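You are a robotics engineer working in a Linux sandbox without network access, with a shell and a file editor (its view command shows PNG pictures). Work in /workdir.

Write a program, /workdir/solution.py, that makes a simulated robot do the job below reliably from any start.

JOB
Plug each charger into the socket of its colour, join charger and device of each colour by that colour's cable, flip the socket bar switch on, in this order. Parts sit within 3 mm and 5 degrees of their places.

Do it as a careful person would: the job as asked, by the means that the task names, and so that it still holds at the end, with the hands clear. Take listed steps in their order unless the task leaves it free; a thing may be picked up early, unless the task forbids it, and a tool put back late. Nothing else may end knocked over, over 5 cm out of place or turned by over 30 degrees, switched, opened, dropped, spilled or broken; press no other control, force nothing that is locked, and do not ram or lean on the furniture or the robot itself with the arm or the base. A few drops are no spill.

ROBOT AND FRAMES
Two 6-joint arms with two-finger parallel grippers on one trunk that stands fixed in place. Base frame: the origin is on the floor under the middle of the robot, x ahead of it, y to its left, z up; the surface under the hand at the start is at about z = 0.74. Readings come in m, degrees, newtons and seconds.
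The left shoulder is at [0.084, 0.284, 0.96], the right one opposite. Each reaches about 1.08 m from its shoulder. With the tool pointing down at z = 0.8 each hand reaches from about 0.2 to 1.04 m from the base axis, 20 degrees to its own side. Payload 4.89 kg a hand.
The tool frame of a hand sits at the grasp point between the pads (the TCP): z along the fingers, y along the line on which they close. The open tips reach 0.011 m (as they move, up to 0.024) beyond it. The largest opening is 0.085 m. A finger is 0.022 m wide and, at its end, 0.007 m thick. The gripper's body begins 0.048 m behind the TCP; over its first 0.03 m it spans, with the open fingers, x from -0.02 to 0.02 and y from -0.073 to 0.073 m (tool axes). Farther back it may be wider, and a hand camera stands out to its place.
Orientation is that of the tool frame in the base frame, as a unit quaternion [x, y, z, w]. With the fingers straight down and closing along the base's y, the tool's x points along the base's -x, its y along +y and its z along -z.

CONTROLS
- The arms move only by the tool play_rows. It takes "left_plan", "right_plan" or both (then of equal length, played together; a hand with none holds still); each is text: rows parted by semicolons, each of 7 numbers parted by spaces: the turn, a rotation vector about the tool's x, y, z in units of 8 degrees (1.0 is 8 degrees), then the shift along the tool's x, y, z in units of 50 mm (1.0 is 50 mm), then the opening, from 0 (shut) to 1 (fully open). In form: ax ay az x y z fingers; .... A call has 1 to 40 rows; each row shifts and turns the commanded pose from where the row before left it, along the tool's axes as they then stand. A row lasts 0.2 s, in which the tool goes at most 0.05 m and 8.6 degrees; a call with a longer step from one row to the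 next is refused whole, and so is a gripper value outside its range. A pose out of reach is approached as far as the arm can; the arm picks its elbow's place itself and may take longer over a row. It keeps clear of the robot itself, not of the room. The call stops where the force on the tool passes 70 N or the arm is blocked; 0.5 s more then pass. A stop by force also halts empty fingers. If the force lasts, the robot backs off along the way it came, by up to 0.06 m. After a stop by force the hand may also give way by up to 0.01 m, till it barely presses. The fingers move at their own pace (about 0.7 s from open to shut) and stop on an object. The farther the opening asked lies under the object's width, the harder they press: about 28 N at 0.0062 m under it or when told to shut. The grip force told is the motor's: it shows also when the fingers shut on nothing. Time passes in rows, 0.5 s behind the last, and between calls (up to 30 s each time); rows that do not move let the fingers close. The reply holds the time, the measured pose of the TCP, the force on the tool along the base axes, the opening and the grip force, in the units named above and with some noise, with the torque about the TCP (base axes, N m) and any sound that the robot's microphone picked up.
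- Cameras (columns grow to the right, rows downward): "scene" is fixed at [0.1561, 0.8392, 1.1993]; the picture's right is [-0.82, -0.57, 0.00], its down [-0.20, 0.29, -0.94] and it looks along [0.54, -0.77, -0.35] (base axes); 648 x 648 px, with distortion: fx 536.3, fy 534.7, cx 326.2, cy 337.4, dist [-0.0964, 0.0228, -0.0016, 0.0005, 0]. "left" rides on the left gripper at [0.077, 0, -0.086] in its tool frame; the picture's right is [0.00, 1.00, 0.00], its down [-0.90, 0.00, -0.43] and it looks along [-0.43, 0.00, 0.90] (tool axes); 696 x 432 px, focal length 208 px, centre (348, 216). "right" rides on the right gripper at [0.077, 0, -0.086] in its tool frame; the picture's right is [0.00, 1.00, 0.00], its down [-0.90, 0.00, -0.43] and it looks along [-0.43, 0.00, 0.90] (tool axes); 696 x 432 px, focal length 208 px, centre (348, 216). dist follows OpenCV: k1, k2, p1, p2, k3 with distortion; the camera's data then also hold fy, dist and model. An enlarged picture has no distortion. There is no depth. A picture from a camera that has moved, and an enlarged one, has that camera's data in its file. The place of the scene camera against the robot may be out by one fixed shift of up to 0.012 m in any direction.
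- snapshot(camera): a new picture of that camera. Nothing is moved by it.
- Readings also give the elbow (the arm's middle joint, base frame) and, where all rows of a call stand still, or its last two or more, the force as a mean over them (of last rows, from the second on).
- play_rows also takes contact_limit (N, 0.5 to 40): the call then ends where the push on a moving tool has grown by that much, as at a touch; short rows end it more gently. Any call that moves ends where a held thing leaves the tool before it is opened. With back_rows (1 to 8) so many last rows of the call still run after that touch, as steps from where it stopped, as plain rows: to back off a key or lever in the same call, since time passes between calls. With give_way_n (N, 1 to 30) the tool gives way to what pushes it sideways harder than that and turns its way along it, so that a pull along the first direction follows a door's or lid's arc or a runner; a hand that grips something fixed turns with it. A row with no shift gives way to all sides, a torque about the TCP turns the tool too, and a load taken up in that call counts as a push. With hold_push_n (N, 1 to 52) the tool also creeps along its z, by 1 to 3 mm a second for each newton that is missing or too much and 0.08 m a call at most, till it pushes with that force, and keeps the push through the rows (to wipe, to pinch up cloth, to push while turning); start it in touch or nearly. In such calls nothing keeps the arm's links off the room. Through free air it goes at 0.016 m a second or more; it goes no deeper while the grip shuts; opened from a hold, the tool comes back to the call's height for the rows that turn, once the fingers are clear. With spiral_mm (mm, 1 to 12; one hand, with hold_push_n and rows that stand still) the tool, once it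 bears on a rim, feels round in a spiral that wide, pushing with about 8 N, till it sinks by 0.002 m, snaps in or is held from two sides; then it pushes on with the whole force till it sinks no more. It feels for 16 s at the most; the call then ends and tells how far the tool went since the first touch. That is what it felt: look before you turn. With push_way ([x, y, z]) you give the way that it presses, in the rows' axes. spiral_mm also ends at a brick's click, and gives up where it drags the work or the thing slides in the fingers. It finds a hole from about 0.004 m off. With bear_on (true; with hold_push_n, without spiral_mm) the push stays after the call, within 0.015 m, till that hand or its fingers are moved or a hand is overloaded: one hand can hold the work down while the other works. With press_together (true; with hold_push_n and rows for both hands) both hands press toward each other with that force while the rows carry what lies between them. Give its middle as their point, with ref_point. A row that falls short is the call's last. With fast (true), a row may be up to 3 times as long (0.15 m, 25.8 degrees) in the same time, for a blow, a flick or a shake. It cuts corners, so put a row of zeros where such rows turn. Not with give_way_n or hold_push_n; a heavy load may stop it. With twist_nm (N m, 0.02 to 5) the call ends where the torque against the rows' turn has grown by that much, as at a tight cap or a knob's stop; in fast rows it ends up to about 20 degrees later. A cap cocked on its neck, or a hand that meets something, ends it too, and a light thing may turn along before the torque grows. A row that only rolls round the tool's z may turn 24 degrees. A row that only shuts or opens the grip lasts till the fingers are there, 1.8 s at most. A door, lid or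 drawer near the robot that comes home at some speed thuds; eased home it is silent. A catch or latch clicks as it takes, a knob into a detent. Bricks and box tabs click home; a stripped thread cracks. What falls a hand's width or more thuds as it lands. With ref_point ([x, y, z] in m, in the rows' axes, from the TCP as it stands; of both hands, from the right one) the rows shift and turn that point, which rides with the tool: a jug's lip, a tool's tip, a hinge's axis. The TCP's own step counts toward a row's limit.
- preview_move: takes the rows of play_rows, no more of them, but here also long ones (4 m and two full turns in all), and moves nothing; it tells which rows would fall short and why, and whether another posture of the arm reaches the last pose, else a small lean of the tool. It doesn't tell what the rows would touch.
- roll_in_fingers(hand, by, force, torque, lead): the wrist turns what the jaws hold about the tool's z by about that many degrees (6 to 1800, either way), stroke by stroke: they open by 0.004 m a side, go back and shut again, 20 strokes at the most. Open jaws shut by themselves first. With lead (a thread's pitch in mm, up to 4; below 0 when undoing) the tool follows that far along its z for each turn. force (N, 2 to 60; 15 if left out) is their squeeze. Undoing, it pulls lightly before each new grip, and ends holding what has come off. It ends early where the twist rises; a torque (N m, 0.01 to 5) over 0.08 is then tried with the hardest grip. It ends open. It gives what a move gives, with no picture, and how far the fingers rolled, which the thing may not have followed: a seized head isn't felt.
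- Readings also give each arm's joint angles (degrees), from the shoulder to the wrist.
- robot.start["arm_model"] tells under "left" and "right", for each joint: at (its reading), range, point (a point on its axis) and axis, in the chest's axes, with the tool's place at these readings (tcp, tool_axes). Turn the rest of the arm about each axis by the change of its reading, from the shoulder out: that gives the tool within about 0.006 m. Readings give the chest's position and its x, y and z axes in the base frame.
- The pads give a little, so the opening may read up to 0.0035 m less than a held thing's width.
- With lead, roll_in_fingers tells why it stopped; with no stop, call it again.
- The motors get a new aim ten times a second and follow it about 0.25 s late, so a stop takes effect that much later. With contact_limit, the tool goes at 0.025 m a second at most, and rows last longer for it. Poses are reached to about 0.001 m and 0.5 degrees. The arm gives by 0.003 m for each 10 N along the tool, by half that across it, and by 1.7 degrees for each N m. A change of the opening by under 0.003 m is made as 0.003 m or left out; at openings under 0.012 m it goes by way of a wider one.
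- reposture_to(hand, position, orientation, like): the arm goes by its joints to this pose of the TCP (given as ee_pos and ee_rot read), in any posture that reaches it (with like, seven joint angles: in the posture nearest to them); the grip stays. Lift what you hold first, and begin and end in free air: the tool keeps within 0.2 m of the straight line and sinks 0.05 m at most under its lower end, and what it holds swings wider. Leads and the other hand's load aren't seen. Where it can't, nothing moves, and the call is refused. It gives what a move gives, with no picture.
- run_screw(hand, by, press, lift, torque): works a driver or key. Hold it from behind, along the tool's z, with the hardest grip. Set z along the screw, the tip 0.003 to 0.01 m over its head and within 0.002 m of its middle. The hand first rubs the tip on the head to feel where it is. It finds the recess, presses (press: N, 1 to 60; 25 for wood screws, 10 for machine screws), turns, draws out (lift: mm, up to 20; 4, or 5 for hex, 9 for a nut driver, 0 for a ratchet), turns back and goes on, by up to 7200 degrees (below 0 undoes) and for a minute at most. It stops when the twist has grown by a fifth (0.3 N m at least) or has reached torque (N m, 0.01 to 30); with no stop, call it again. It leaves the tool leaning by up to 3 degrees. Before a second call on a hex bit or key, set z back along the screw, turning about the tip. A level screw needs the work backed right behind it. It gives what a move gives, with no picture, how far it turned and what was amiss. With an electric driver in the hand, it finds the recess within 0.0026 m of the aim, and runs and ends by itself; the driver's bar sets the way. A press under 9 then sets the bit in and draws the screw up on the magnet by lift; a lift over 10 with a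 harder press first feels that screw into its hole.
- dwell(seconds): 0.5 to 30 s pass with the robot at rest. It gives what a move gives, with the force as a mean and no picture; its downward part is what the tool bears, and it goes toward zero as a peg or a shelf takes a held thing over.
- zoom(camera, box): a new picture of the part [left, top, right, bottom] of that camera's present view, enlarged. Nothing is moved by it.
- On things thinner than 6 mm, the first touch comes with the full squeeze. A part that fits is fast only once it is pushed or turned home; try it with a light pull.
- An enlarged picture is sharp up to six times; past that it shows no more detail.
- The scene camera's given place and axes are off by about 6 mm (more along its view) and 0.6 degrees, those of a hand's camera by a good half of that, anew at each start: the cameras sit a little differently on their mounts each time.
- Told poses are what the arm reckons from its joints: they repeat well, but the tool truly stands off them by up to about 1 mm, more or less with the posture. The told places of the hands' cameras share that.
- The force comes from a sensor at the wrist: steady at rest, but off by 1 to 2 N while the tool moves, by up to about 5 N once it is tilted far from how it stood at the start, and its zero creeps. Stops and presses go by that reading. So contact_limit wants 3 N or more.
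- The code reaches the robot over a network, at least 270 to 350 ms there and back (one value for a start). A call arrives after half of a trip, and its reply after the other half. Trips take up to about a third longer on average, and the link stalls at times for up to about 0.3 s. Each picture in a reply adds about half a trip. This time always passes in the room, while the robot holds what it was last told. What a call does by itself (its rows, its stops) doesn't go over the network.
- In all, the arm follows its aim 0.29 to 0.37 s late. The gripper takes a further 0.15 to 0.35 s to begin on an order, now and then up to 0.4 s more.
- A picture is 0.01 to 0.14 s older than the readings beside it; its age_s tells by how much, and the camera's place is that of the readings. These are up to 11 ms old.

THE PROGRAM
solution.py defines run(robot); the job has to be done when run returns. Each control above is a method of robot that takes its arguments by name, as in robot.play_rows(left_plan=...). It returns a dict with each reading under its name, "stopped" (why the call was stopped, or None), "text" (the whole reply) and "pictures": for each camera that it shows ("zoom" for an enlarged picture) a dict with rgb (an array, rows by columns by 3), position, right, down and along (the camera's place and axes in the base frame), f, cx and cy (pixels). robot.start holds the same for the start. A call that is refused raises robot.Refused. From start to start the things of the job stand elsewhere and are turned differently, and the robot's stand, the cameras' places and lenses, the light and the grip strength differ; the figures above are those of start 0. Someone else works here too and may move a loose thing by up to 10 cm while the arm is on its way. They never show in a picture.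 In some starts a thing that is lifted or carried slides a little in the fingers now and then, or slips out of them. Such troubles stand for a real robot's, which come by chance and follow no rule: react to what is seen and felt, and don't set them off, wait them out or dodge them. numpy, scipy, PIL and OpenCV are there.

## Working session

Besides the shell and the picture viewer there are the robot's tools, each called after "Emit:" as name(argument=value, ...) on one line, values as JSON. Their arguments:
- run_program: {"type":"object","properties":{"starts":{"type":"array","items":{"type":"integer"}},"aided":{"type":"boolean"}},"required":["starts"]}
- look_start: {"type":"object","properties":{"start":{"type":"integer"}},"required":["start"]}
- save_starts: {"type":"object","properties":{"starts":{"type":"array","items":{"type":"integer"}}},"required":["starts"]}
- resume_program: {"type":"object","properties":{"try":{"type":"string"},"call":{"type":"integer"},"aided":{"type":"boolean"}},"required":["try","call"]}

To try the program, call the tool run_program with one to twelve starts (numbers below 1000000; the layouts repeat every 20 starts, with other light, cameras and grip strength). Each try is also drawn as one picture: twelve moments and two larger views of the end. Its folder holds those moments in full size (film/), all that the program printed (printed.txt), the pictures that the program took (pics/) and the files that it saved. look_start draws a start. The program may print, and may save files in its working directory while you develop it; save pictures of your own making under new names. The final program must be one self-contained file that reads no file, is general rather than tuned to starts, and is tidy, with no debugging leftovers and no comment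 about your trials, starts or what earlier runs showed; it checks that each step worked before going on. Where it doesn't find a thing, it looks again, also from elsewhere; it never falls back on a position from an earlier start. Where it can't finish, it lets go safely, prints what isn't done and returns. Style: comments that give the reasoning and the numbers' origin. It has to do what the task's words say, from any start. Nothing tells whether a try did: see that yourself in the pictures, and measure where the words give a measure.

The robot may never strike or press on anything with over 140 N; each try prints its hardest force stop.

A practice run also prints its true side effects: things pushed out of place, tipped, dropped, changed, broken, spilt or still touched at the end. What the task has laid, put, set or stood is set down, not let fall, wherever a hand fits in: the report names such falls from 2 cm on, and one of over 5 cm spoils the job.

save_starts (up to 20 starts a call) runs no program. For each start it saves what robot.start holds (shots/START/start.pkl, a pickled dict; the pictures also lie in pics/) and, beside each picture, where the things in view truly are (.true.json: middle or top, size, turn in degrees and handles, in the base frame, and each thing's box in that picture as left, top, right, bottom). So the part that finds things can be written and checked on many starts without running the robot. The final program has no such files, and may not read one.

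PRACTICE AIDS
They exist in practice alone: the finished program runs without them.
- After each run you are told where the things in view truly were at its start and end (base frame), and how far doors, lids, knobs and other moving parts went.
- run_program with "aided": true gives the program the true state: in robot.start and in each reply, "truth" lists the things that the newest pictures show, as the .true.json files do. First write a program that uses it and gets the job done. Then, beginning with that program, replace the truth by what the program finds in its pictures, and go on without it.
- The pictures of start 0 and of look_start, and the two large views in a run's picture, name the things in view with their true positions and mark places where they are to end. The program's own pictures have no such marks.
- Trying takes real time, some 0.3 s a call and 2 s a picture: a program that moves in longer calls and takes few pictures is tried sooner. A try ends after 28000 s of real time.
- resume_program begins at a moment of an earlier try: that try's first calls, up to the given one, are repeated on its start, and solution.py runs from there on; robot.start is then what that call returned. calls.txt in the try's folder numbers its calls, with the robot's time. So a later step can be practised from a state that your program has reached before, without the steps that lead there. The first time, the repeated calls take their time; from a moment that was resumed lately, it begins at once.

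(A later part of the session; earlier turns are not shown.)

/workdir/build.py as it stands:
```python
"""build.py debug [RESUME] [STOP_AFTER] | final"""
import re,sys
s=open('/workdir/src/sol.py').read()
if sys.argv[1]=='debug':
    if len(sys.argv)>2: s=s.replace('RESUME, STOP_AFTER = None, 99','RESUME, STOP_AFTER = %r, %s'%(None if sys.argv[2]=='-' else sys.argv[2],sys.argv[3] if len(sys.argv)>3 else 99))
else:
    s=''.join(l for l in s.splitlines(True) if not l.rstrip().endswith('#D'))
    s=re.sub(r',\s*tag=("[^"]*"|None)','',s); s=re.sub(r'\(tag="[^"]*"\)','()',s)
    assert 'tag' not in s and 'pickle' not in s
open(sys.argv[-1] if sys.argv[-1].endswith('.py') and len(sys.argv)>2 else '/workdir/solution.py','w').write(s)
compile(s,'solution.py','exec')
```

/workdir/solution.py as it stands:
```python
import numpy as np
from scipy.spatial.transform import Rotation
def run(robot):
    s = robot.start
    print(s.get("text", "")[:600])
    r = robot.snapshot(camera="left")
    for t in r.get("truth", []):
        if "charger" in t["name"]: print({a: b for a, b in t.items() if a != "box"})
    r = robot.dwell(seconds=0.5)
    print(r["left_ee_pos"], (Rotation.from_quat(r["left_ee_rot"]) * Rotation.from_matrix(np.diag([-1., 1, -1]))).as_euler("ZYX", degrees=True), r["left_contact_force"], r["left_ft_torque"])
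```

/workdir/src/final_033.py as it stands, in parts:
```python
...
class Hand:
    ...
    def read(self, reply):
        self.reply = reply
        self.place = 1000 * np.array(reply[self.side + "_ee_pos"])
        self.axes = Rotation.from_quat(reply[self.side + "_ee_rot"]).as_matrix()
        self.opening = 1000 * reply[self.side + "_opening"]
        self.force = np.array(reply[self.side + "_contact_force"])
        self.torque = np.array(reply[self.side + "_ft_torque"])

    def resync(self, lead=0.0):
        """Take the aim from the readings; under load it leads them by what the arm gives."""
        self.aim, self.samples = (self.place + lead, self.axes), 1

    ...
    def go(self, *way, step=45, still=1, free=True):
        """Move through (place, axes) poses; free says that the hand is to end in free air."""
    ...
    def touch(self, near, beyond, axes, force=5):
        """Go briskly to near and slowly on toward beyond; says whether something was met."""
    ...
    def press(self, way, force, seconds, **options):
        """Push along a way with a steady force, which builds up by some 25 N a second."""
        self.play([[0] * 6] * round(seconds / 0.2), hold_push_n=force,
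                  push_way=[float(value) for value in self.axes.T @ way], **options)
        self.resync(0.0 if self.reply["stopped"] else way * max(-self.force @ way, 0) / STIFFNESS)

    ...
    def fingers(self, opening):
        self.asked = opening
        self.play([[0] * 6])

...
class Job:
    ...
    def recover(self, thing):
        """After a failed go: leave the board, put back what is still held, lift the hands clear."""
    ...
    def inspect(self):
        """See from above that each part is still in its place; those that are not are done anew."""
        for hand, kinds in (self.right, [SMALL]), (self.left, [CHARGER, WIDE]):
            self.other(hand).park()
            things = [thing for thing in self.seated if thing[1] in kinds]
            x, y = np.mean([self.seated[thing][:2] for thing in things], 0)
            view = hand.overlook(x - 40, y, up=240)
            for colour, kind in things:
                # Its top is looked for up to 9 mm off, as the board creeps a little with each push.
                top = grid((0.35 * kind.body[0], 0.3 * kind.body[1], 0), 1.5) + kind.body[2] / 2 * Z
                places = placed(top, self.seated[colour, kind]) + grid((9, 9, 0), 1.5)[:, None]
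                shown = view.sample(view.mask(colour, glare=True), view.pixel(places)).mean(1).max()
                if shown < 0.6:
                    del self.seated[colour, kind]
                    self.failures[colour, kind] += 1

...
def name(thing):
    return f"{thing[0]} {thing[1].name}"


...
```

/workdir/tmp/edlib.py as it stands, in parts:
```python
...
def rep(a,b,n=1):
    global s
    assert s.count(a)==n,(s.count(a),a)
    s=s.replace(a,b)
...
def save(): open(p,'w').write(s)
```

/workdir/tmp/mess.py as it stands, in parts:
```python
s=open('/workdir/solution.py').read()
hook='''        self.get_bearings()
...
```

View /workdir/tmp/side.png

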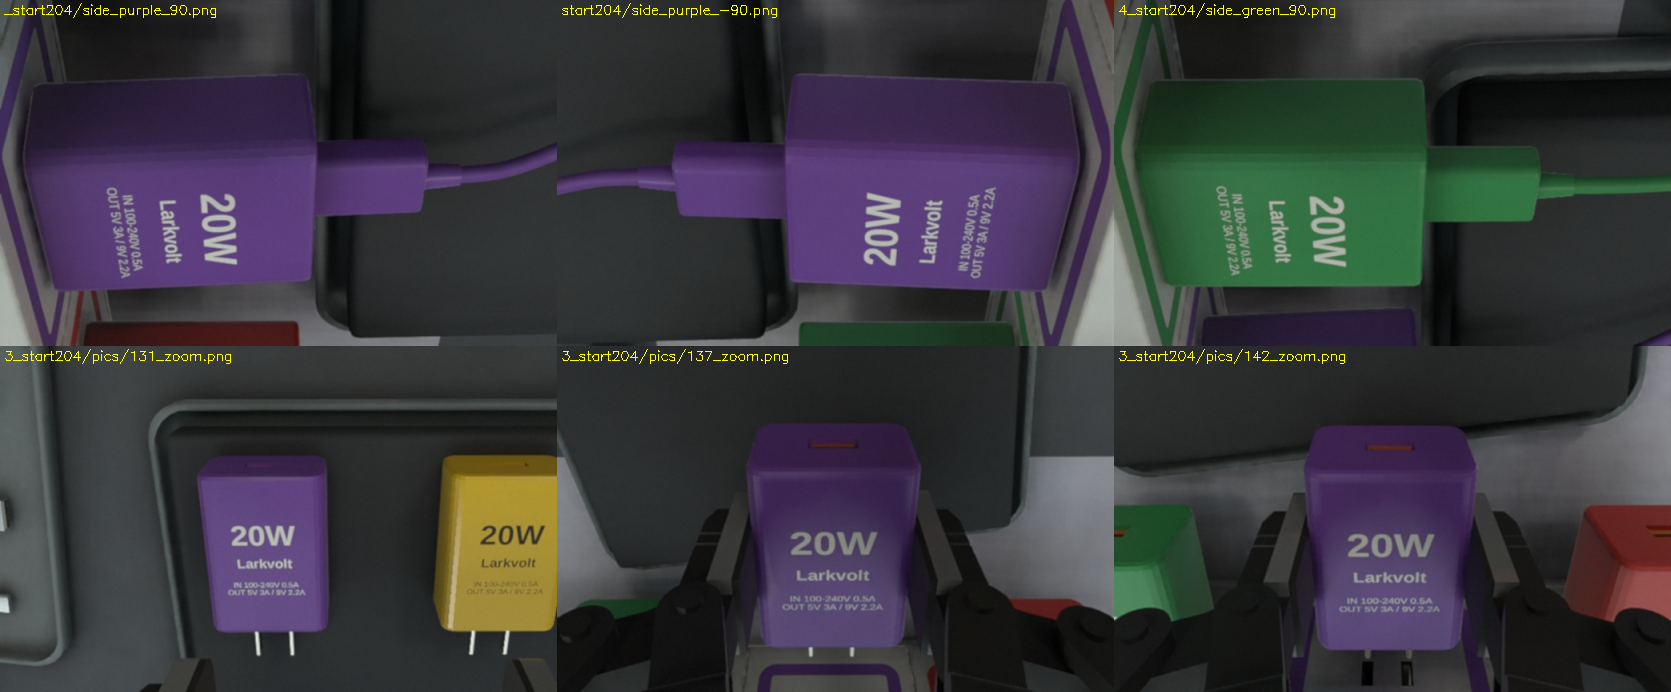

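Emit:
resume_program(try="033_start204", call=115, aided=true)

```text
start 204: the program ran to its end; ended at 212 s after 2 calls; force stops 0; side effects: charger purple is still touched; picture: runs/035_start204/film.png
truly, at the start (base frame, m): red charger middle [0.693, 0.362, 0.775], turned -172.0 degrees; green charger middle [0.704, 0.283, 0.775], turned -172.0 degrees; yellow charger middle [0.599, 0.35, 0.775], turned -172.0 degrees; purple charger middle [0.61, 0.27, 0.775], turned -172.0 degrees; red cable middle [0.634, -0.02, 0.746]; red wide plug middle [0.614, 0.144, 0.748], turned 91.0 degrees; red small plug middle [0.654, 0.143, 0.748], turned 88.0 degrees; green cable middle [0.55, -0.02, 0.746]; green wide plug middle [0.53, 0.144, 0.748], turned 91.0 degrees; green small plug middle [0.57, 0.143, 0.748], turned 87.0 degrees; yellow cable middle [0.634, -0.39, 0.746]; yellow wide plug middle [0.614, -0.226, 0.748], turned 91.0 degrees; yellow small plug middle [0.654, -0.227, 0.748], turned 89.0 degrees; purple cable middle [0.55, -0.39, 0.746]; purple wide plug middle [0.53, -0.226, 0.748], turned 91.0 degrees; purple small plug middle [0.57, -0.227, 0.748], turned 89.0 degrees
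truly, at the end (base frame, m): red charger middle [0.795, 0.412, 0.782], turned 72.0 degrees; green charger middle [0.795, 0.26, 0.782], turned -76.0 degrees; yellow charger middle [0.599, 0.35, 0.775], turned -172.0 degrees; purple charger middle [0.77, 0.336, 0.78], turned 7.0 degrees; red cable middle [0.634, -0.02, 0.746]; red wide plug middle [0.614, 0.144, 0.748], turned 91.0 degrees; red small plug middle [0.654, 0.143, 0.748], turned 88.0 degrees; green cable middle [0.55, -0.02, 0.746]; green wide plug middle [0.53, 0.144, 0.748], turned 91.0 degrees; green small plug middle [0.57, 0.143, 0.748], turned 87.0 degrees; yellow cable middle [0.634, -0.39, 0.746]; yellow wide plug middle [0.614, -0.226, 0.748], turned 91.0 degrees; yellow small plug middle [0.654, -0.227, 0.748], turned 89.0 degrees; purple cable middle [0.55, -0.39, 0.746]; purple wide plug middle [0.53, -0.226, 0.748], turned 91.0 degrees; purple small plug middle [0.57, -0.227, 0.748], turned 89.0 degrees
2.69 times; it has an f, cx and cy of its own
{'name': 'red charger', 'centre': [0.795, 0.412, 0.782], 'size': [0.027, 0.04, 0.072], 'yaw': 72.0, 'tilt': 90, 'foot_top_z': [0.768, 0.795]}
{'name': 'green charger', 'centre': [0.795, 0.26, 0.782], 'size': [0.027, 0.04, 0.072], 'yaw': -76.0, 'tilt': 90, 'foot_top_z': [0.768, 0.795]}
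{'name': 'yellow charger', 'centre': [0.599, 0.35, 0.775], 'size': [0.027, 0.04, 0.072], 'yaw': -172.0, 'tilt': 90, 'foot_top_z': [0.762, 0.789]}
{'name': 'purple charger', 'centre': [0.77, 0.336, 0.78], 'size': [0.027, 0.04, 0.072], 'yaw': 7.0, 'tilt': 91, 'foot_top_z': [0.766, 0.794]}
[0.7621, 0.3364, 0.7942] [-0.11516724 -0.57283728  0.11516724] [-0.3, -0.6, -0.5] [0.09, -0.03, -0.02]
```

Emit:
resume_program(try="033_start204", call=125, aided=true)

```text
start 204: the program ran to its end; ended at 238 s after 2 calls; force stops 0; side effects: none; picture: runs/036_start204/film.png
truly, at the start (base frame, m): red charger middle [0.693, 0.362, 0.775], turned -172.0 degrees; green charger middle [0.704, 0.283, 0.775], turned -172.0 degrees; yellow charger middle [0.599, 0.35, 0.775], turned -172.0 degrees; purple charger middle [0.61, 0.27, 0.775], turned -172.0 degrees; red cable middle [0.634, -0.02, 0.746]; red wide plug middle [0.614, 0.144, 0.748], turned 91.0 degrees; red small plug middle [0.654, 0.143, 0.748], turned 88.0 degrees; green cable middle [0.55, -0.02, 0.746]; green wide plug middle [0.53, 0.144, 0.748], turned 91.0 degrees; green small plug middle [0.57, 0.143, 0.748], turned 87.0 degrees; yellow cable middle [0.634, -0.39, 0.746]; yellow wide plug middle [0.614, -0.226, 0.748], turned 91.0 degrees; yellow small plug middle [0.654, -0.227, 0.748], turned 89.0 degrees; purple cable middle [0.55, -0.39, 0.746]; purple wide plug middle [0.53, -0.226, 0.748], turned 91.0 degrees; purple small plug middle [0.57, -0.227, 0.748], turned 89.0 degrees
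truly, at the end (base frame, m): red charger middle [0.795, 0.412, 0.782], turned 72.0 degrees; green charger middle [0.795, 0.26, 0.782], turned -76.0 degrees; yellow charger middle [0.599, 0.35, 0.775], turned -172.0 degrees; purple charger middle [0.794, 0.336, 0.781], turned -5.0 degrees; red cable middle [0.634, -0.02, 0.746]; red wide plug middle [0.614, 0.144, 0.748], turned 91.0 degrees; red small plug middle [0.654, 0.143, 0.748], turned 88.0 degrees; green cable middle [0.55, -0.02, 0.746]; green wide plug middle [0.53, 0.144, 0.748], turned 91.0 degrees; green small plug middle [0.57, 0.143, 0.748], turned 87.0 degrees; yellow cable middle [0.634, -0.39, 0.746]; yellow wide plug middle [0.614, -0.226, 0.748], turned 91.0 degrees; yellow small plug middle [0.654, -0.227, 0.748], turned 89.0 degrees; purple cable middle [0.55, -0.39, 0.746]; purple wide plug middle [0.53, -0.226, 0.748], turned 91.0 degrees; purple small plug middle [0.57, -0.227, 0.748], turned 89.0 degrees
1.72 times; it has an f, cx and cy of its own
{'name': 'red charger', 'centre': [0.795, 0.412, 0.782], 'size': [0.027, 0.04, 0.072], 'yaw': 72.0, 'tilt': 90, 'foot_top_z': [0.768, 0.795]}
{'name': 'green charger', 'centre': [0.795, 0.26, 0.782], 'size': [0.027, 0.04, 0.072], 'yaw': -76.0, 'tilt': 90, 'foot_top_z': [0.768, 0.795]}
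{'name': 'yellow charger', 'centre': [0.599, 0.35, 0.775], 'size': [0.027, 0.04, 0.072], 'yaw': -172.0, 'tilt': 90, 'foot_top_z': [0.762, 0.789]}
{'name': 'purple charger', 'centre': [0.794, 0.336, 0.781], 'size': [0.027, 0.04, 0.072], 'yaw': -5.0, 'tilt': 93, 'foot_top_z': [0.766, 0.796]}
[0.638, 0.2052, 1.0787] [ -0.25149741 -15.40099417   0.14963827] [-0.3, 0.0, -0.5] [0.01, -0.04, -0.03]
```

```bash
cd /workdir && python3 - <<'E'
s=open('src/final_033.py').read()
s=s[:s.index('def run(robot):')]
s+='''
def run(robot):
    st = robot.dwell(seconds=0.5)
    robot.start = {**robot.start, **st}
    class H(Hand):
        def __init__(self, robot):
            self.robot, self.side, self.sign = robot, "left", 1
            self.base = np.array([84, 284, 960.])
            self.read(st); self.resync(); self.asked = 0; self.grip = None; self.width = 0; self.snapped = False
            self.parked, self.way_back = False, []
    L = H(robot)
    def tell(what):
        r = robot.snapshot(camera="left")
        for t in r.get("truth", []):
            if t["name"] == "purple charger": print(what, t["centre"], t["tilt"], t["foot_top_z"], "hand", L.place.round(1), L.force, L.torque, L.snapped)
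    tell("start")
    L.touch(L.place + 6 * X + 1.4 * Z, L.place + 16 * X + 1.4 * Z, L.axes, 4); tell("touch")
    L.press(X, 9, 1.0); tell("light")
    L.go((L.aim[0] - 4.5 * Z, L.aim[1]), step=2, free=False); tell("lowered")
    L.press(X, 28, 2.2); tell("push")
    if not L.snapped:
        L.press(X, 36, 1.6); tell("push2")
    L.go((L.place, L.axes), free=False); tell("relaxed")
    L.fingers(48); tell("open")
    L.fingers(0)
    L.go((L.place + 4 * Z, L.axes), step=2, free=False); tell("lifted")
    L.fingers(48); tell("open")
'''
open('solution.py','w').write(s)
E
```

```text
(no output)
```

Emit:
resume_program(try="033_start204", call=115, aided=true)

```text
start 204: the program ran to its end; ended at 238 s after 21 calls; force stops 0; side effects: none; picture: runs/037_start204/film.png
truly, at the start (base frame, m): red charger middle [0.693, 0.362, 0.775], turned -172.0 degrees; green charger middle [0.704, 0.283, 0.775], turned -172.0 degrees; yellow charger middle [0.599, 0.35, 0.775], turned -172.0 degrees; purple charger middle [0.61, 0.27, 0.775], turned -172.0 degrees; red cable middle [0.634, -0.02, 0.746]; red wide plug middle [0.614, 0.144, 0.748], turned 91.0 degrees; red small plug middle [0.654, 0.143, 0.748], turned 88.0 degrees; green cable middle [0.55, -0.02, 0.746]; green wide plug middle [0.53, 0.144, 0.748], turned 91.0 degrees; green small plug middle [0.57, 0.143, 0.748], turned 87.0 degrees; yellow cable middle [0.634, -0.39, 0.746]; yellow wide plug middle [0.614, -0.226, 0.748], turned 91.0 degrees; yellow small plug middle [0.654, -0.227, 0.748], turned 89.0 degrees; purple cable middle [0.55, -0.39, 0.746]; purple wide plug middle [0.53, -0.226, 0.748], turned 91.0 degrees; purple small plug middle [0.57, -0.227,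 0.748], turned 89.0 degrees
truly, at the end (base frame, m): red charger middle [0.795, 0.412, 0.782], turned 72.0 degrees; green charger middle [0.795, 0.26, 0.782], turned -76.0 degrees; yellow charger middle [0.599, 0.35, 0.775], turned -172.0 degrees; purple charger middle [0.791, 0.336, 0.779], turned 0.0 degrees; red cable middle [0.634, -0.02, 0.746]; red wide plug middle [0.614, 0.144, 0.748], turned 91.0 degrees; red small plug middle [0.654, 0.143, 0.748], turned 88.0 degrees; green cable middle [0.55, -0.02, 0.746]; green wide plug middle [0.53, 0.144, 0.748], turned 91.0 degrees; green small plug middle [0.57, 0.143, 0.748], turned 87.0 degrees; yellow cable middle [0.634, -0.39, 0.746]; yellow wide plug middle [0.614, -0.226, 0.748], turned 91.0 degrees; yellow small plug middle [0.654, -0.227, 0.748], turned 89.0 degrees; purple cable middle [0.55, -0.39, 0.746]; purple wide plug middle [0.53, -0.226, 0.748], turned 91.0 degrees; purple small plug middle [0.57, -0.227, 0.748], turned 89.0 degrees
start [0.77, 0.336, 0.78] 91 [0.766, 0.794] hand [762.  336.1 794. ] [-0.4 -0.2 -0.8] [ 0.03 -0.05 -0.02] False
touch [0.784, 0.336, 0.782] 91 [0.768, 0.796] hand [775.7 335.9 795.4] [ 1.3 -0.5 -0.8] [ 0.07 -0.04 -0.01] False
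light [0.786, 0.336, 0.781] 90 [0.768, 0.795] hand [777.9 335.9 795.2] [-5.4  0.3 -0.3] [0.06 0.04 0.02] False
lowered [0.786, 0.336, 0.781] 92 [0.766, 0.795] hand [778.  335.9 794.1] [-8.6 -0.6  5.9] [-0.03 -0.19 -0.03] False
push [0.791, 0.336, 0.779] 95 [0.763, 0.796] hand [784.5 335.8 791.9] [-27.7   1.2   5.5] [0.07 0.41 0.06] False
push2 [0.791, 0.336, 0.779] 95 [0.763, 0.796] hand [792.2 335.9 790.7] [-29.   -0.3   2.8] [0.14 0.42 0.06] False
relaxed [0.791, 0.336, 0.779] 95 [0.763, 0.796] hand [792.1 335.9 790.7] [-8.3 -0.7  0. ] [0.03 0.42 0.07] False
open [0.791, 0.336, 0.779] 95 [0.763, 0.796] hand [792.1 335.9 790.7] [-1.  -0.2 -0.6] [ 0.03 -0.15  0.01] False
lifted [0.791, 0.336, 0.779] 95 [0.763, 0.796] hand [791.8 335.9 790.8] [-6.5  0.5 -7.7] [-0.16  0.34  0.04] False
open [0.791, 0.336, 0.779] 95 [0.763, 0.796] hand [791.8 335.9 790.9] [-0.1 -0.5  0. ] [ 0.06 -0.03  0.  ] False
```

```bash
cd /workdir && grep -n "def work" -A28 src/sol.py; cat tmp/edlib.py; tail -15 tmp/ed49.py
```

```text
1482:    def work(self):
1483-        t = self.left.reply["t"]  #D
1484-        if t > 0: self.load(RESUME or sorted(glob.glob("/workdir/runs/*/state_%.1f.pkl" % t))[-1]); self.get_bearings = lambda: None  #D
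1485-        self.get_bearings()
1486-        while len(self.seated) < len(THINGS):
1487-            self.dump()  #D
1488-            if len(self.seated) >= STOP_AFTER: return  #D
1489-            if self.next_thing()[1] is CHARGER:   # it or its neighbours may have been moved
1490-                self.note_loose(self.overlook(self.left, 0))
1491-            thing = self.next_thing()
1492-            try:
1493-                self.plug_in(thing)
1494-            except Trouble as trouble:
1495-                print("   trouble:", trouble)  #D
1496-                self.recover(thing)
1497-                self.failures[thing] += 1
1498-                if self.failures[thing] >= 7:
1499-                    raise
1500-            if len(self.seated) == len(THINGS):
1501-                self.inspect()
1502-        self.dump()  #D
1503-        self.retry(self.switch_on)
1504-
1505-
1506-THINGS = [(colour, kind) for kind in (CHARGER, WIDE, SMALL) for colour in COLOURS]
1507-
1508-
1509-def name(thing):
1510-    return f"{thing[0]} {thing[1].name}"
p='/workdir/src/sol.py'; s=open(p).read()
def rep(a,b,n=1):
    global s
    assert s.count(a)==n,(s.count(a),a)
    s=s.replace(a,b)
def between(a,b,new):
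    global s
    assert s.count(a)==1,(s.count(a),a)
    i=s.index(a); j=s.index(b,i); s=s[:i]+new+s[j:]
def save(): open(p,'w').write(s)
               (place + 14 * Z, axes)]''')
rep("view = self.see_held(hand, thing, placed(opening[0].vertices + (4 + 2 * away) * X, port))","view = self.see_held(hand, thing,\n                                 placed(opening[0].vertices + (4 + 2 * away) * X, port))")
rep("            return place + axes @ (hand.grip[1] + tip(kind) * hand.grip[0] @ X) - self.ports[thing][:3]","            in_tool = hand.grip[1] + tip(kind) * hand.grip[0] @ X\n            return place + axes @ in_tool - self.ports[thing][:3]")
rep('''            if kind is SMALL and stood and hand.reply[self.other(hand).side + "_contact_force"][2] < 15:
''','''            bearing = hand.reply[self.other(hand).side + "_contact_force"][2]
            if kind is SMALL and stood and bearing < 15:
''')
rep("# the board may have moved; if it is hidden, the port tells","# the board may have moved; if it's hidden, the port tells")
rep("        above, axes = hand.bringing(shifted(port, -tip(kind) - 20, 0, hand.held_pose()[2] - port[2]))","        higher = hand.held_pose()[2] - port[2]\n        above, axes = hand.bringing(shifted(port, -tip(kind) - 20, 0, higher))")
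rep("            goal = max(goals, key=lambda goal: min([45, *(distance(goal, p) for p in self.loose.values())]))","            goal = max(goals, key=lambda goal: min([45, *(distance(goal, other)\n                                                          for other in self.loose.values())]))")
rep("covers = any(within(lane, lying) for other, lying in self.loose.items() if other[0] != colour)","covers = any(within(lane, lying)\n                         for other, lying in self.loose.items() if other[0] != colour)")
rep("        self.switched_on = False\n","        self.switched_on = False  #D\n")
rep("        self.switched_on = True\n","        self.switched_on = True  #D\n")
rep('''        return thing[1] is CHARGER and hemmed_in or self.is_toppled(thing)''','''        return (thing[1] is CHARGER and hemmed_in) or self.is_toppled(thing)''')
save()
```

```bash
cd /workdir && cat > tmp/ed50.py <<'E'
exec(open('/workdir/tmp/edlib.py').read())
rep('''                print("   trouble:", trouble)  #D
                self.recover(thing)
''','''                print(f"A go at the {name(thing)} failed: {trouble}.")
                self.recover(thing)
''')
rep('''                if shown < 0.6:
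''','''                if shown < 0.6:
                    print(f"The {colour} {kind.name} is no longer in its place.")
''')
save()
E
python3 tmp/ed50.py && python3 build.py final && diff src/final_033.py solution.py; cp solution.py src/final_038.py; md5sum solution.py; awk 'length>100' solution.py | wc -l
```

```text
1369a1370
>                     print(f"The {colour} {kind.name} is no longer in its place.")
1418a1420
>                 print(f"A go at the {name(thing)} failed: {trouble}.")
7591cc2d2d2e5f626ad8a04919f47bcf  solution.py
0
```

Emit:
run_program(starts=[301,305,307,309,311,313,316,319,303,310,304,312])

```text
start 301: the program ran to its end; ended at 859 s after 404 calls; force stops 0; side effects: none; picture: runs/038_start301/film.png
truly, at the start (base frame, m): red charger middle [0.669, 0.333, 0.775], turned 171.0 degrees; green charger middle [0.657, 0.254, 0.775], turned 171.0 degrees; yellow charger middle [0.575, 0.348, 0.775], turned 171.0 degrees; purple charger middle [0.563, 0.269, 0.775], turned 171.0 degrees; red cable middle [0.634, -0.02, 0.746]; red wide plug middle [0.614, 0.144, 0.748], turned 91.0 degrees; red small plug middle [0.654, 0.143, 0.748], turned 88.0 degrees; green cable middle [0.55, -0.02, 0.746]; green wide plug middle [0.53, 0.144, 0.748], turned 91.0 degrees; green small plug middle [0.57, 0.143, 0.748], turned 87.0 degrees; yellow cable middle [0.634, -0.39, 0.746]; yellow wide plug middle [0.614, -0.226, 0.748], turned 91.0 degrees; yellow small plug middle [0.654, -0.227, 0.748], turned 89.0 degrees; purple cable middle [0.55, -0.39, 0.746]; purple wide plug middle [0.53, -0.226, 0.748], turned 91.0 degrees; purple small plug middle [0.57, -0.227, 0.748], turned 89.0 degrees
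truly, at the end (base frame, m): red charger middle [0.795, 0.412, 0.781], turned 0.0 degrees; green charger middle [0.795, 0.26, 0.782], turned -66.0 degrees; yellow charger middle [0.795, 0.184, 0.782], turned -71.0 degrees; purple charger middle [0.795, 0.336, 0.782], turned -85.0 degrees; red cable middle [0.611, 0.234, 0.765]; red wide plug middle [0.748, 0.412, 0.779], turned -5.0 degrees; red small plug middle [0.705, 0.054, 0.775], turned 0.0 degrees; green cable middle [0.62, 0.103, 0.765]; green wide plug middle [0.748, 0.26, 0.781], turned -10.0 degrees; green small plug middle [0.705, -0.134, 0.775], turned 73.0 degrees; yellow cable middle [0.602, -0.029, 0.763]; yellow wide plug middle [0.748, 0.184, 0.781], turned -83.0 degrees; yellow small plug middle [0.703, -0.229, 0.782], turned 6.0 degrees; purple cable middle [0.595, 0.137, 0.764]; purple wide plug middle [0.748, 0.336, 0.782], turned 103.0 degrees; purple small plug middle [0.706, -0.04, 0.785], turned 28.0 degrees

start 305: the program ran to its end; ended at 832 s after 394 calls; force stops 0; side effects: none; picture: runs/038_start305/film.png
truly, at the start (base frame, m): red charger middle [0.607, 0.35, 0.775], turned -180.0 degrees; green charger middle [0.607, 0.27, 0.775], turned -180.0 degrees; yellow charger middle [0.512, 0.35, 0.775], turned -180.0 degrees; purple charger middle [0.512, 0.27, 0.775], turned 180.0 degrees; red cable middle [0.584, -0.02, 0.746]; red wide plug middle [0.564, 0.144, 0.748], turned 91.0 degrees; red small plug middle [0.604, 0.143, 0.748], turned 88.0 degrees; green cable middle [0.5, -0.02, 0.746]; green wide plug middle [0.48, 0.144, 0.748], turned 91.0 degrees; green small plug middle [0.52, 0.143, 0.748], turned 87.0 degrees; yellow cable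 middle [0.584, -0.39, 0.746]; yellow wide plug middle [0.564, -0.226, 0.748], turned 91.0 degrees; yellow small plug middle [0.604, -0.227, 0.748], turned 89.0 degrees; purple cable middle [0.5, -0.39, 0.746]; purple wide plug middle [0.48, -0.226, 0.748], turned 91.0 degrees; purple small plug middle [0.52, -0.227, 0.748], turned 89.0 degrees
truly, at the end (base frame, m): red charger middle [0.745, 0.412, 0.782], turned -60.0 degrees; green charger middle [0.745, 0.26, 0.781], turned 1.0 degrees; yellow charger middle [0.745, 0.184, 0.781], turned -25.0 degrees; purple charger middle [0.745, 0.336, 0.781], turned -14.0 degrees; red cable middle [0.561, 0.232, 0.765]; red wide plug middle [0.698, 0.412, 0.781], turned -60.0 degrees; red small plug middle [0.654, 0.052, 0.775], turned -67.0 degrees; green cable middle [0.57, 0.102, 0.765]; green wide plug middle [0.698, 0.26, 0.779], turned 8.0 degrees; green small plug middle [0.652, -0.136, 0.775], turned 49.0 degrees; yellow cable middle [0.553, -0.033, 0.763]; yellow wide plug middle [0.698, 0.184, 0.78], turned 4.0 degrees; yellow small plug middle [0.649, -0.231, 0.782], turned -2.0 degrees; purple cable middle [0.542, 0.145, 0.765]; purple wide plug middle [0.698, 0.336, 0.781], turned 28.0 degrees; purple small plug middle [0.653, -0.043, 0.785], turned 32.0 degrees

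start 307: the program ran to its end; ended at 824 s after 399 calls; force stops 0; side effects: none; picture: runs/038_start307/film.png
truly, at the start (base frame, m): red charger middle [0.708, 0.341, 0.775], turned 167.0 degrees; green charger middle [0.69, 0.263, 0.775], turned 167.0 degrees; yellow charger middle [0.615, 0.362, 0.775], turned 167.0 degrees; purple charger middle [0.597, 0.284, 0.775], turned 167.0 degrees; red cable middle [0.634, -0.02, 0.746]; red wide plug middle [0.614, 0.144, 0.748], turned 91.0 degrees; red small plug middle [0.654, 0.143, 0.748], turned 88.0 degrees; green cable middle [0.55, -0.02, 0.746]; green wide plug middle [0.53, 0.144, 0.748], turned 91.0 degrees; green small plug middle [0.57, 0.143, 0.748], turned 87.0 degrees; yellow cable middle [0.634, -0.39, 0.746]; yellow wide plug middle [0.614, -0.226, 0.748], turned 91.0 degrees; yellow small plug middle [0.654, -0.227, 0.748], turned 89.0 degrees; purple cable middle [0.55, -0.39, 0.746]; purple wide plug middle [0.53, -0.226, 0.748], turned 91.0 degrees; purple small plug middle [0.57, -0.227, 0.748], turned 89.0 degrees
truly, at the end (base frame, m): red charger middle [0.795, 0.412, 0.782], turned 40.0 degrees; green charger middle [0.795, 0.26, 0.781], turned -11.0 degrees; yellow charger middle [0.795, 0.184, 0.782], turned 84.0 degrees; purple charger middle [0.795, 0.336, 0.781], turned 0.0 degrees; red cable middle [0.592, 0.254, 0.762]; red wide plug middle [0.748, 0.412, 0.781], turned 56.0 degrees; red small plug middle [0.692, 0.056, 0.775], turned 6.0 degrees; green cable middle [0.604, 0.085, 0.761]; green wide plug middle [0.748, 0.26, 0.781], turned 11.0 degrees; green small plug middle [0.694, -0.133, 0.775], turned 8.0 degrees; yellow cable middle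 [0.603, -0.038, 0.767]; yellow wide plug middle [0.748, 0.183, 0.782], turned 25.0 degrees; yellow small plug middle [0.695, -0.227, 0.782], turned 2.0 degrees; purple cable middle [0.589, 0.14, 0.764]; purple wide plug middle [0.748, 0.336, 0.781], turned -30.0 degrees; purple small plug middle [0.693, -0.04, 0.785], turned -22.0 degrees
A go at the yellow charger failed: the fingers closed to 0.0 mm on the yellow charger.

start 309: the program ran to its end; ended at 828 s after 394 calls; force stops 0; side effects: none; picture: runs/038_start309/film.png
truly, at the start (base frame, m): red charger middle [0.737, 0.348, 0.775], turned 176.0 degrees; green charger middle [0.732, 0.269, 0.775], turned 176.0 degrees; yellow charger middle [0.642, 0.354, 0.775], turned 176.0 degrees; purple charger middle [0.637, 0.275, 0.775], turned 176.0 degrees; red cable middle [0.684, -0.02, 0.746]; red wide plug middle [0.664, 0.144, 0.748], turned 91.0 degrees; red small plug middle [0.704, 0.143, 0.748], turned 88.0 degrees; green cable middle [0.6, -0.02, 0.746]; green wide plug middle [0.58, 0.144, 0.748], turned 91.0 degrees; green small plug middle [0.62, 0.143, 0.748], turned 87.0 degrees; yellow cable middle [0.684, -0.39, 0.746]; yellow wide plug middle [0.664, -0.226, 0.748], turned 91.0 degrees; yellow small plug middle [0.704, -0.227, 0.748], turned 89.0 degrees; purple cable middle [0.6, -0.39, 0.746]; purple wide plug middle [0.58, -0.226, 0.748], turned 91.0 degrees; purple small plug middle [0.62, -0.227, 0.748], turned 89.0 degrees
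truly, at the end (base frame, m): red charger middle [0.845, 0.412, 0.782], turned -85.0 degrees; green charger middle [0.845, 0.26, 0.781], turned -1.0 degrees; yellow charger middle [0.845, 0.184, 0.781], turned 2.0 degrees; purple charger middle [0.845, 0.336, 0.781], turned 4.0 degrees; red cable middle [0.641, 0.255, 0.764]; red wide plug middle [0.798, 0.412, 0.782], turned -76.0 degrees; red small plug middle [0.742, 0.057, 0.775], turned 0.0 degrees; green cable middle [0.653, 0.088, 0.762]; green wide plug middle [0.798, 0.26, 0.781], turned 5.0 degrees; green small plug middle [0.743, -0.133, 0.775], turned 65.0 degrees; yellow cable middle [0.65, -0.034, 0.765]; yellow wide plug middle [0.798, 0.184, 0.781], turned -36.0 degrees; yellow small plug middle [0.742, -0.226, 0.782], turned -5.0 degrees; purple cable middle [0.638, 0.141, 0.763]; purple wide plug middle [0.798, 0.336, 0.781], turned 46.0 degrees; purple small plug middle [0.743, -0.039, 0.784], turned 1.0 degrees

start 311: the program ran to its end; ended at 877 s after 427 calls; force stops 0; side effects: none; picture: runs/038_start311/film.png
truly, at the start (base frame, m): red charger middle [0.729, 0.357, 0.775], turned 175.0 degrees; green charger middle [0.721, 0.277, 0.775], turned 175.0 degrees; yellow charger middle [0.634, 0.365, 0.775], turned 175.0 degrees; purple charger middle [0.627, 0.286, 0.775], turned 175.0 degrees; red cable middle [0.684, -0.02, 0.746]; red wide plug middle [0.664, 0.144, 0.748], turned 91.0 degrees; red small plug middle [0.704, 0.143, 0.748], turned 88.0 degrees; green cable middle [0.6, -0.02, 0.746]; green wide plug middle [0.58, 0.144, 0.748], turned 91.0 degrees; green small plug middle [0.62, 0.143, 0.748], turned 87.0 degrees; yellow cable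 middle [0.684, -0.39, 0.746]; yellow wide plug middle [0.664, -0.226, 0.748], turned 91.0 degrees; yellow small plug middle [0.704, -0.227, 0.748], turned 89.0 degrees; purple cable middle [0.6, -0.39, 0.746]; purple wide plug middle [0.58, -0.226, 0.748], turned 91.0 degrees; purple small plug middle [0.62, -0.227, 0.748], turned 89.0 degrees
truly, at the end (base frame, m): red charger middle [0.845, 0.412, 0.781], turned -2.0 degrees; green charger middle [0.845, 0.26, 0.781], turned -33.0 degrees; yellow charger middle [0.845, 0.184, 0.781], turned 0.0 degrees; purple charger middle [0.845, 0.336, 0.781], turned -16.0 degrees; red cable middle [0.658, 0.252, 0.763]; red wide plug middle [0.798, 0.412, 0.78], turned -8.0 degrees; red small plug middle [0.745, 0.058, 0.775], turned -53.0 degrees; green cable middle [0.663, 0.071, 0.761]; green wide plug middle [0.798, 0.26, 0.781], turned 46.0 degrees; green small plug middle [0.745, -0.131, 0.775], turned 87.0 degrees; yellow cable middle [0.649, -0.035, 0.765]; yellow wide plug middle [0.798, 0.184, 0.78], turned -1.0 degrees; yellow small plug middle [0.743, -0.225, 0.782], turned 5.0 degrees; purple cable middle [0.666, 0.137, 0.761]; purple wide plug middle [0.798, 0.336, 0.779], turned 7.0 degrees; purple small plug middle [0.745, -0.037, 0.785], turned 4.0 degrees
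A go at the green charger failed: a finger met something beside the green charger.

start 313: the program ran to its end; ended at 879 s after 420 calls; force stops 0; side effects: none; picture: runs/038_start313/film.png
truly, at the start (base frame, m): red charger middle [0.714, 0.306, 0.775], turned -177.0 degrees; green charger middle [0.718, 0.226, 0.775], turned -177.0 degrees; yellow charger middle [0.619, 0.301, 0.775], turned -177.0 degrees; purple charger middle [0.623, 0.221, 0.775], turned -177.0 degrees; red cable middle [0.684, -0.07, 0.746]; red wide plug middle [0.664, 0.094, 0.748], turned 91.0 degrees; red small plug middle [0.704, 0.093, 0.748], turned 88.0 degrees; green cable middle [0.6, -0.07, 0.746]; green wide plug middle [0.58, 0.094, 0.748], turned 91.0 degrees; green small plug middle [0.62, 0.093, 0.748], turned 87.0 degrees; yellow cable middle [0.684, -0.44, 0.746]; yellow wide plug middle [0.664, -0.276, 0.748], turned 91.0 degrees; yellow small plug middle [0.704, -0.277, 0.748], turned 89.0 degrees; purple cable middle [0.6, -0.44, 0.746]; purple wide plug middle [0.58, -0.276, 0.748], turned 91.0 degrees; purple small plug middle [0.62, -0.277, 0.748], turned 89.0 degrees
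truly, at the end (base frame, m): red charger middle [0.845, 0.362, 0.782], turned -43.0 degrees; green charger middle [0.845, 0.21, 0.781], turned -9.0 degrees; yellow charger middle [0.845, 0.134, 0.782], turned -56.0 degrees; purple charger middle [0.845, 0.286, 0.781], turned -1.0 degrees; red cable middle [0.661, 0.171, 0.762]; red wide plug middle [0.798, 0.362, 0.781], turned -22.0 degrees; red small plug middle [0.762, 0.012, 0.775], turned 40.0 degrees; green cable middle [0.659, 0.048, 0.763]; green wide plug middle [0.798, 0.21, 0.781], turned 50.0 degrees; green small plug middle [0.755, -0.177, 0.775], turned 44.0 degrees; yellow cable middle [0.652, -0.079, 0.762]; yellow wide plug middle [0.798, 0.134, 0.781], turned -76.0 degrees; yellow small plug middle [0.751, -0.272, 0.782], turned 34.0 degrees; purple cable middle [0.643, 0.094, 0.764]; purple wide plug middle [0.798, 0.286, 0.781], turned 8.0 degrees; purple small plug middle [0.758, -0.083, 0.784], turned -1.0 degrees

start 316: the program ran to its end; ended at 867 s after 411 calls; force stops 0; side effects: none; picture: runs/038_start316/film.png
truly, at the start (base frame, m): red charger middle [0.671, 0.347, 0.775], turned -172.0 degrees; green charger middle [0.682, 0.268, 0.775], turned -172.0 degrees; yellow charger middle [0.577, 0.333, 0.775], turned -172.0 degrees; purple charger middle [0.588, 0.254, 0.775], turned -172.0 degrees; red cable middle [0.634, -0.02, 0.746]; red wide plug middle [0.614, 0.144, 0.748], turned 91.0 degrees; red small plug middle [0.654, 0.143, 0.748], turned 88.0 degrees; green cable middle [0.55, -0.02, 0.746]; green wide plug middle [0.53, 0.144, 0.748], turned 91.0 degrees; green small plug middle [0.57, 0.143, 0.748], turned 87.0 degrees; yellow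 cable middle [0.634, -0.39, 0.746]; yellow wide plug middle [0.614, -0.226, 0.748], turned 91.0 degrees; yellow small plug middle [0.654, -0.227, 0.748], turned 89.0 degrees; purple cable middle [0.55, -0.39, 0.746]; purple wide plug middle [0.53, -0.226, 0.748], turned 91.0 degrees; purple small plug middle [0.57, -0.227, 0.748], turned 89.0 degrees
truly, at the end (base frame, m): red charger middle [0.795, 0.412, 0.782], turned 28.0 degrees; green charger middle [0.795, 0.26, 0.781], turned -11.0 degrees; yellow charger middle [0.795, 0.184, 0.782], turned -90.0 degrees; purple charger middle [0.795, 0.336, 0.781], turned -4.0 degrees; red cable middle [0.609, 0.233, 0.764]; red wide plug middle [0.748, 0.412, 0.781], turned 81.0 degrees; red small plug middle [0.703, 0.056, 0.775], turned -20.0 degrees; green cable middle [0.618, 0.106, 0.765]; green wide plug middle [0.748, 0.26, 0.781], turned 16.0 degrees; green small plug middle [0.702, -0.131, 0.775], turned 2.0 degrees; yellow cable middle [0.605, -0.036, 0.764]; yellow wide plug middle [0.748, 0.184, 0.782], turned -73.0 degrees; yellow small plug middle [0.701, -0.226, 0.782], turned 9.0 degrees; purple cable middle [0.591, 0.148, 0.766]; purple wide plug middle [0.748, 0.336, 0.781], turned -32.0 degrees; purple small plug middle [0.704, -0.037, 0.785], turned 44.0 degrees

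start 319: the program ran to its end; ended at 913 s after 436 calls; force stops 0; side effects: none; picture: runs/038_start319/film.png
truly, at the start (base frame, m): red charger middle [0.698, 0.342, 0.775], turned -178.0 degrees; green charger middle [0.7, 0.262, 0.775], turned -178.0 degrees; yellow charger middle [0.603, 0.339, 0.775], turned -178.0 degrees; purple charger middle [0.605, 0.259, 0.775], turned -178.0 degrees; red cable middle [0.634, -0.02, 0.746]; red wide plug middle [0.614, 0.144, 0.748], turned 91.0 degrees; red small plug middle [0.654, 0.143, 0.748], turned 88.0 degrees; green cable middle [0.55, -0.02, 0.746]; green wide plug middle [0.53, 0.144, 0.748], turned 91.0 degrees; green small plug middle [0.57, 0.143, 0.748], turned 87.0 degrees; yellow cable middle [0.634, -0.39, 0.746]; yellow wide plug middle [0.614, -0.226, 0.748], turned 91.0 degrees; yellow small plug middle [0.654, -0.227, 0.748], turned 89.0 degrees; purple cable middle [0.55, -0.39, 0.746]; purple wide plug middle [0.53, -0.226, 0.748], turned 91.0 degrees; purple small plug middle [0.57, -0.227, 0.748], turned 89.0 degrees
truly, at the end (base frame, m): red charger middle [0.795, 0.412, 0.781], turned 0.0 degrees; green charger middle [0.795, 0.26, 0.782], turned -18.0 degrees; yellow charger middle [0.795, 0.184, 0.781], turned -21.0 degrees; purple charger middle [0.795, 0.336, 0.781], turned -42.0 degrees; red cable middle [0.593, 0.253, 0.763]; red wide plug middle [0.748, 0.412, 0.781], turned 6.0 degrees; red small plug middle [0.694, 0.057, 0.775], turned 1.0 degrees; green cable middle [0.604, 0.085, 0.763]; green wide plug middle [0.749, 0.26, 0.781], turned -10.0 degrees; green small plug middle [0.696, -0.131, 0.775], turned 77.0 degrees; yellow cable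 middle [0.602, -0.037, 0.765]; yellow wide plug middle [0.748, 0.184, 0.78], turned -51.0 degrees; yellow small plug middle [0.694, -0.225, 0.782], turned 33.0 degrees; purple cable middle [0.589, 0.143, 0.764]; purple wide plug middle [0.748, 0.336, 0.781], turned -50.0 degrees; purple small plug middle [0.696, -0.037, 0.785], turned 35.0 degrees
A go at the red small plug failed: the fingers did not come to rest on the board.

start 303: the program ran to its end; ended at 895 s after 438 calls; force stops 0; side effects: none; picture: runs/038_start303/film.png
truly, at the start (base frame, m): red charger middle [0.664, 0.311, 0.775], turned -179.0 degrees; green charger middle [0.666, 0.231, 0.775], turned -179.0 degrees; yellow charger middle [0.569, 0.31, 0.775], turned -179.0 degrees; purple charger middle [0.571, 0.23, 0.775], turned -179.0 degrees; red cable middle [0.634, -0.07, 0.746]; red wide plug middle [0.614, 0.094, 0.748], turned 91.0 degrees; red small plug middle [0.654, 0.093, 0.748], turned 88.0 degrees; green cable middle [0.55, -0.07, 0.746]; green wide plug middle [0.53, 0.094, 0.748], turned 91.0 degrees; green small plug middle [0.57, 0.093, 0.748], turned 87.0 degrees; yellow cable middle [0.634, -0.44, 0.746]; yellow wide plug middle [0.614, -0.276, 0.748], turned 91.0 degrees; yellow small plug middle [0.654, -0.277, 0.748], turned 89.0 degrees; purple cable middle [0.55, -0.44, 0.746]; purple wide plug middle [0.53, -0.276, 0.748], turned 91.0 degrees; purple small plug middle [0.57, -0.277, 0.748], turned 89.0 degrees
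truly, at the end (base frame, m): red charger middle [0.795, 0.362, 0.781], turned -2.0 degrees; green charger middle [0.795, 0.21, 0.781], turned -35.0 degrees; yellow charger middle [0.795, 0.134, 0.781], turned -5.0 degrees; purple charger middle [0.795, 0.286, 0.781], turned 1.0 degrees; red cable middle [0.591, 0.203, 0.763]; red wide plug middle [0.748, 0.362, 0.781], turned -20.0 degrees; red small plug middle [0.693, 0.008, 0.775], turned -2.0 degrees; green cable middle [0.604, 0.038, 0.761]; green wide plug middle [0.748, 0.21, 0.78], turned -20.0 degrees; green small plug middle [0.693, -0.181, 0.775], turned 13.0 degrees; yellow cable middle [0.598, -0.08, 0.764]; yellow wide plug middle [0.748, 0.134, 0.78], turned -17.0 degrees; yellow small plug middle [0.692, -0.276, 0.782], turned 22.0 degrees; purple cable middle [0.588, 0.092, 0.764]; purple wide plug middle [0.748, 0.286, 0.781], turned 9.0 degrees; purple small plug middle [0.693, -0.087, 0.784], turned 1.0 degrees
A go at the green charger failed: a finger met something beside the green charger.

start 310: the program ran to its end; ended at 934 s after 435 calls; force stops 0; side effects: none; picture: runs/038_start310/film.png
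truly, at the start (base frame, m): red charger middle [0.823, 0.279, 0.775], turned 178.0 degrees; green charger middle [0.82, 0.199, 0.775], turned 178.0 degrees; yellow charger middle [0.728, 0.282, 0.775], turned 178.0 degrees; purple charger middle [0.725, 0.202, 0.775], turned 178.0 degrees; red cable middle [0.734, -0.07, 0.746]; red wide plug middle [0.714, 0.094, 0.748], turned 91.0 degrees; red small plug middle [0.754, 0.093, 0.748], turned 88.0 degrees; green cable middle [0.65, -0.07, 0.746]; green wide plug middle [0.63, 0.094, 0.748], turned 91.0 degrees; green small plug middle [0.67, 0.093, 0.748], turned 87.0 degrees; yellow cable middle [0.734, -0.44, 0.746]; yellow wide plug middle [0.714, -0.276, 0.748], turned 91.0 degrees; yellow small plug middle [0.754, -0.277, 0.748], turned 89.0 degrees; purple cable middle [0.65, -0.44, 0.746]; purple wide plug middle [0.63, -0.276, 0.748], turned 91.0 degrees; purple small plug middle [0.67, -0.277, 0.748], turned 89.0 degrees
truly, at the end (base frame, m): red charger middle [0.895, 0.362, 0.781], turned 14.0 degrees; green charger middle [0.895, 0.21, 0.781], turned -24.0 degrees; yellow charger middle [0.895, 0.134, 0.781], turned 8.0 degrees; purple charger middle [0.895, 0.286, 0.781], turned 0.0 degrees; red cable middle [0.688, 0.201, 0.761]; red wide plug middle [0.848, 0.362, 0.781], turned 6.0 degrees; red small plug middle [0.792, 0.007, 0.775], turned 0.0 degrees; green cable middle [0.703, 0.027, 0.761]; green wide plug middle [0.848, 0.21, 0.781], turned -21.0 degrees; green small plug middle [0.794, -0.183, 0.775], turned 8.0 degrees; yellow cable middle [0.696, -0.07, 0.762]; yellow wide plug middle [0.848, 0.134, 0.781], turned 55.0 degrees; yellow small plug middle [0.793, -0.277, 0.782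], turned 49.0 degrees; purple cable middle [0.69, 0.098, 0.763]; purple wide plug middle [0.848, 0.286, 0.781], turned 56.0 degrees; purple small plug middle [0.794, -0.089, 0.785], turned 20.0 degrees

start 304: the program ran to its end; ended at 858 s after 403 calls; force stops 0; side effects: none; picture: runs/038_start304/film.png
truly, at the start (base frame, m): red charger middle [0.693, 0.362, 0.775], turned -172.0 degrees; green charger middle [0.704, 0.283, 0.775], turned -172.0 degrees; yellow charger middle [0.599, 0.35, 0.775], turned -172.0 degrees; purple charger middle [0.61, 0.27, 0.775], turned -172.0 degrees; red cable middle [0.634, -0.02, 0.746]; red wide plug middle [0.614, 0.144, 0.748], turned 91.0 degrees; red small plug middle [0.654, 0.143, 0.748], turned 88.0 degrees; green cable middle [0.55, -0.02, 0.746]; green wide plug middle [0.53, 0.144, 0.748], turned 91.0 degrees; green small plug middle [0.57, 0.143, 0.748], turned 87.0 degrees; yellow cable middle [0.634, -0.39, 0.746]; yellow wide plug middle [0.614, -0.226, 0.748], turned 91.0 degrees; yellow small plug middle [0.654, -0.227, 0.748], turned 89.0 degrees; purple cable middle [0.55, -0.39, 0.746]; purple wide plug middle [0.53, -0.226, 0.748], turned 91.0 degrees; purple small plug middle [0.57, -0.227, 0.748], turned 89.0 degrees
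truly, at the end (base frame, m): red charger middle [0.795, 0.412, 0.781], turned -3.0 degrees; green charger middle [0.795, 0.26, 0.782], turned 86.0 degrees; yellow charger middle [0.795, 0.184, 0.782], turned -71.0 degrees; purple charger middle [0.795, 0.336, 0.781], turned -16.0 degrees; red cable middle [0.59, 0.248, 0.763]; red wide plug middle [0.748, 0.412, 0.781], turned -5.0 degrees; red small plug middle [0.71, 0.063, 0.775], turned 0.0 degrees; green cable middle [0.607, 0.095, 0.762]; green wide plug middle [0.748, 0.26, 0.782], turned 96.0 degrees; green small plug middle [0.704, -0.126, 0.775], turned 65.0 degrees; yellow cable middle [0.601, -0.027, 0.762]; yellow wide plug middle [0.748, 0.184, 0.782], turned 97.0 degrees; yellow small plug middle [0.701, -0.22, 0.782], turned 36.0 degrees; purple cable middle [0.594, 0.14, 0.764]; purple wide plug middle [0.748, 0.336, 0.781], turned -54.0 degrees; purple small plug middle [0.707, -0.032, 0.785], turned 30.0 degrees

start 312: the program ran to its end; ended at 864 s after 411 calls; force stops 0; side effects: none; picture: runs/038_start312/film.png
truly, at the start (base frame, m): red charger middle [0.776, 0.308, 0.775], turned 174.0 degrees; green charger middle [0.768, 0.229, 0.775], turned 174.0 degrees; yellow charger middle [0.682, 0.318, 0.775], turned 174.0 degrees; purple charger middle [0.673, 0.239, 0.775], turned 174.0 degrees; red cable middle [0.684, -0.07, 0.746]; red wide plug middle [0.664, 0.094, 0.748], turned 91.0 degrees; red small plug middle [0.704, 0.093, 0.748], turned 88.0 degrees; green cable middle [0.6, -0.07, 0.746]; green wide plug middle [0.58, 0.094, 0.748], turned 91.0 degrees; green small plug middle [0.62, 0.093, 0.748], turned 87.0 degrees; yellow cable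 middle [0.677, -0.446, 0.746]; yellow wide plug middle [0.665, -0.281, 0.748], turned 88.0 degrees; yellow small plug middle [0.705, -0.284, 0.748], turned 86.0 degrees; purple cable middle [0.593, -0.442, 0.746]; purple wide plug middle [0.581, -0.277, 0.748], turned 88.0 degrees; purple small plug middle [0.621, -0.28, 0.748], turned 86.0 degrees
truly, at the end (base frame, m): red charger middle [0.845, 0.362, 0.781], turned 0.0 degrees; green charger middle [0.845, 0.21, 0.781], turned 0.0 degrees; yellow charger middle [0.845, 0.134, 0.782], turned 41.0 degrees; purple charger middle [0.845, 0.286, 0.781], turned 1.0 degrees; red cable middle [0.659, 0.179, 0.764]; red wide plug middle [0.798, 0.362, 0.781], turned -8.0 degrees; red small plug middle [0.75, 0.001, 0.775], turned 30.0 degrees; green cable middle [0.668, 0.051, 0.766]; green wide plug middle [0.798, 0.21, 0.781], turned 17.0 degrees; green small plug middle [0.749, -0.187, 0.775], turned 9.0 degrees; yellow cable middle [0.653, -0.087, 0.766]; yellow wide plug middle [0.798, 0.133, 0.782], turned 84.0 degrees; yellow small plug middle [0.748, -0.281, 0.782], turned -18.0 degrees; purple cable middle [0.641, 0.095, 0.766]; purple wide plug middle [0.798, 0.286, 0.781], turned -54.0 degrees; purple small plug middle [0.751, -0.093, 0.785], turned 7.0 degrees
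```

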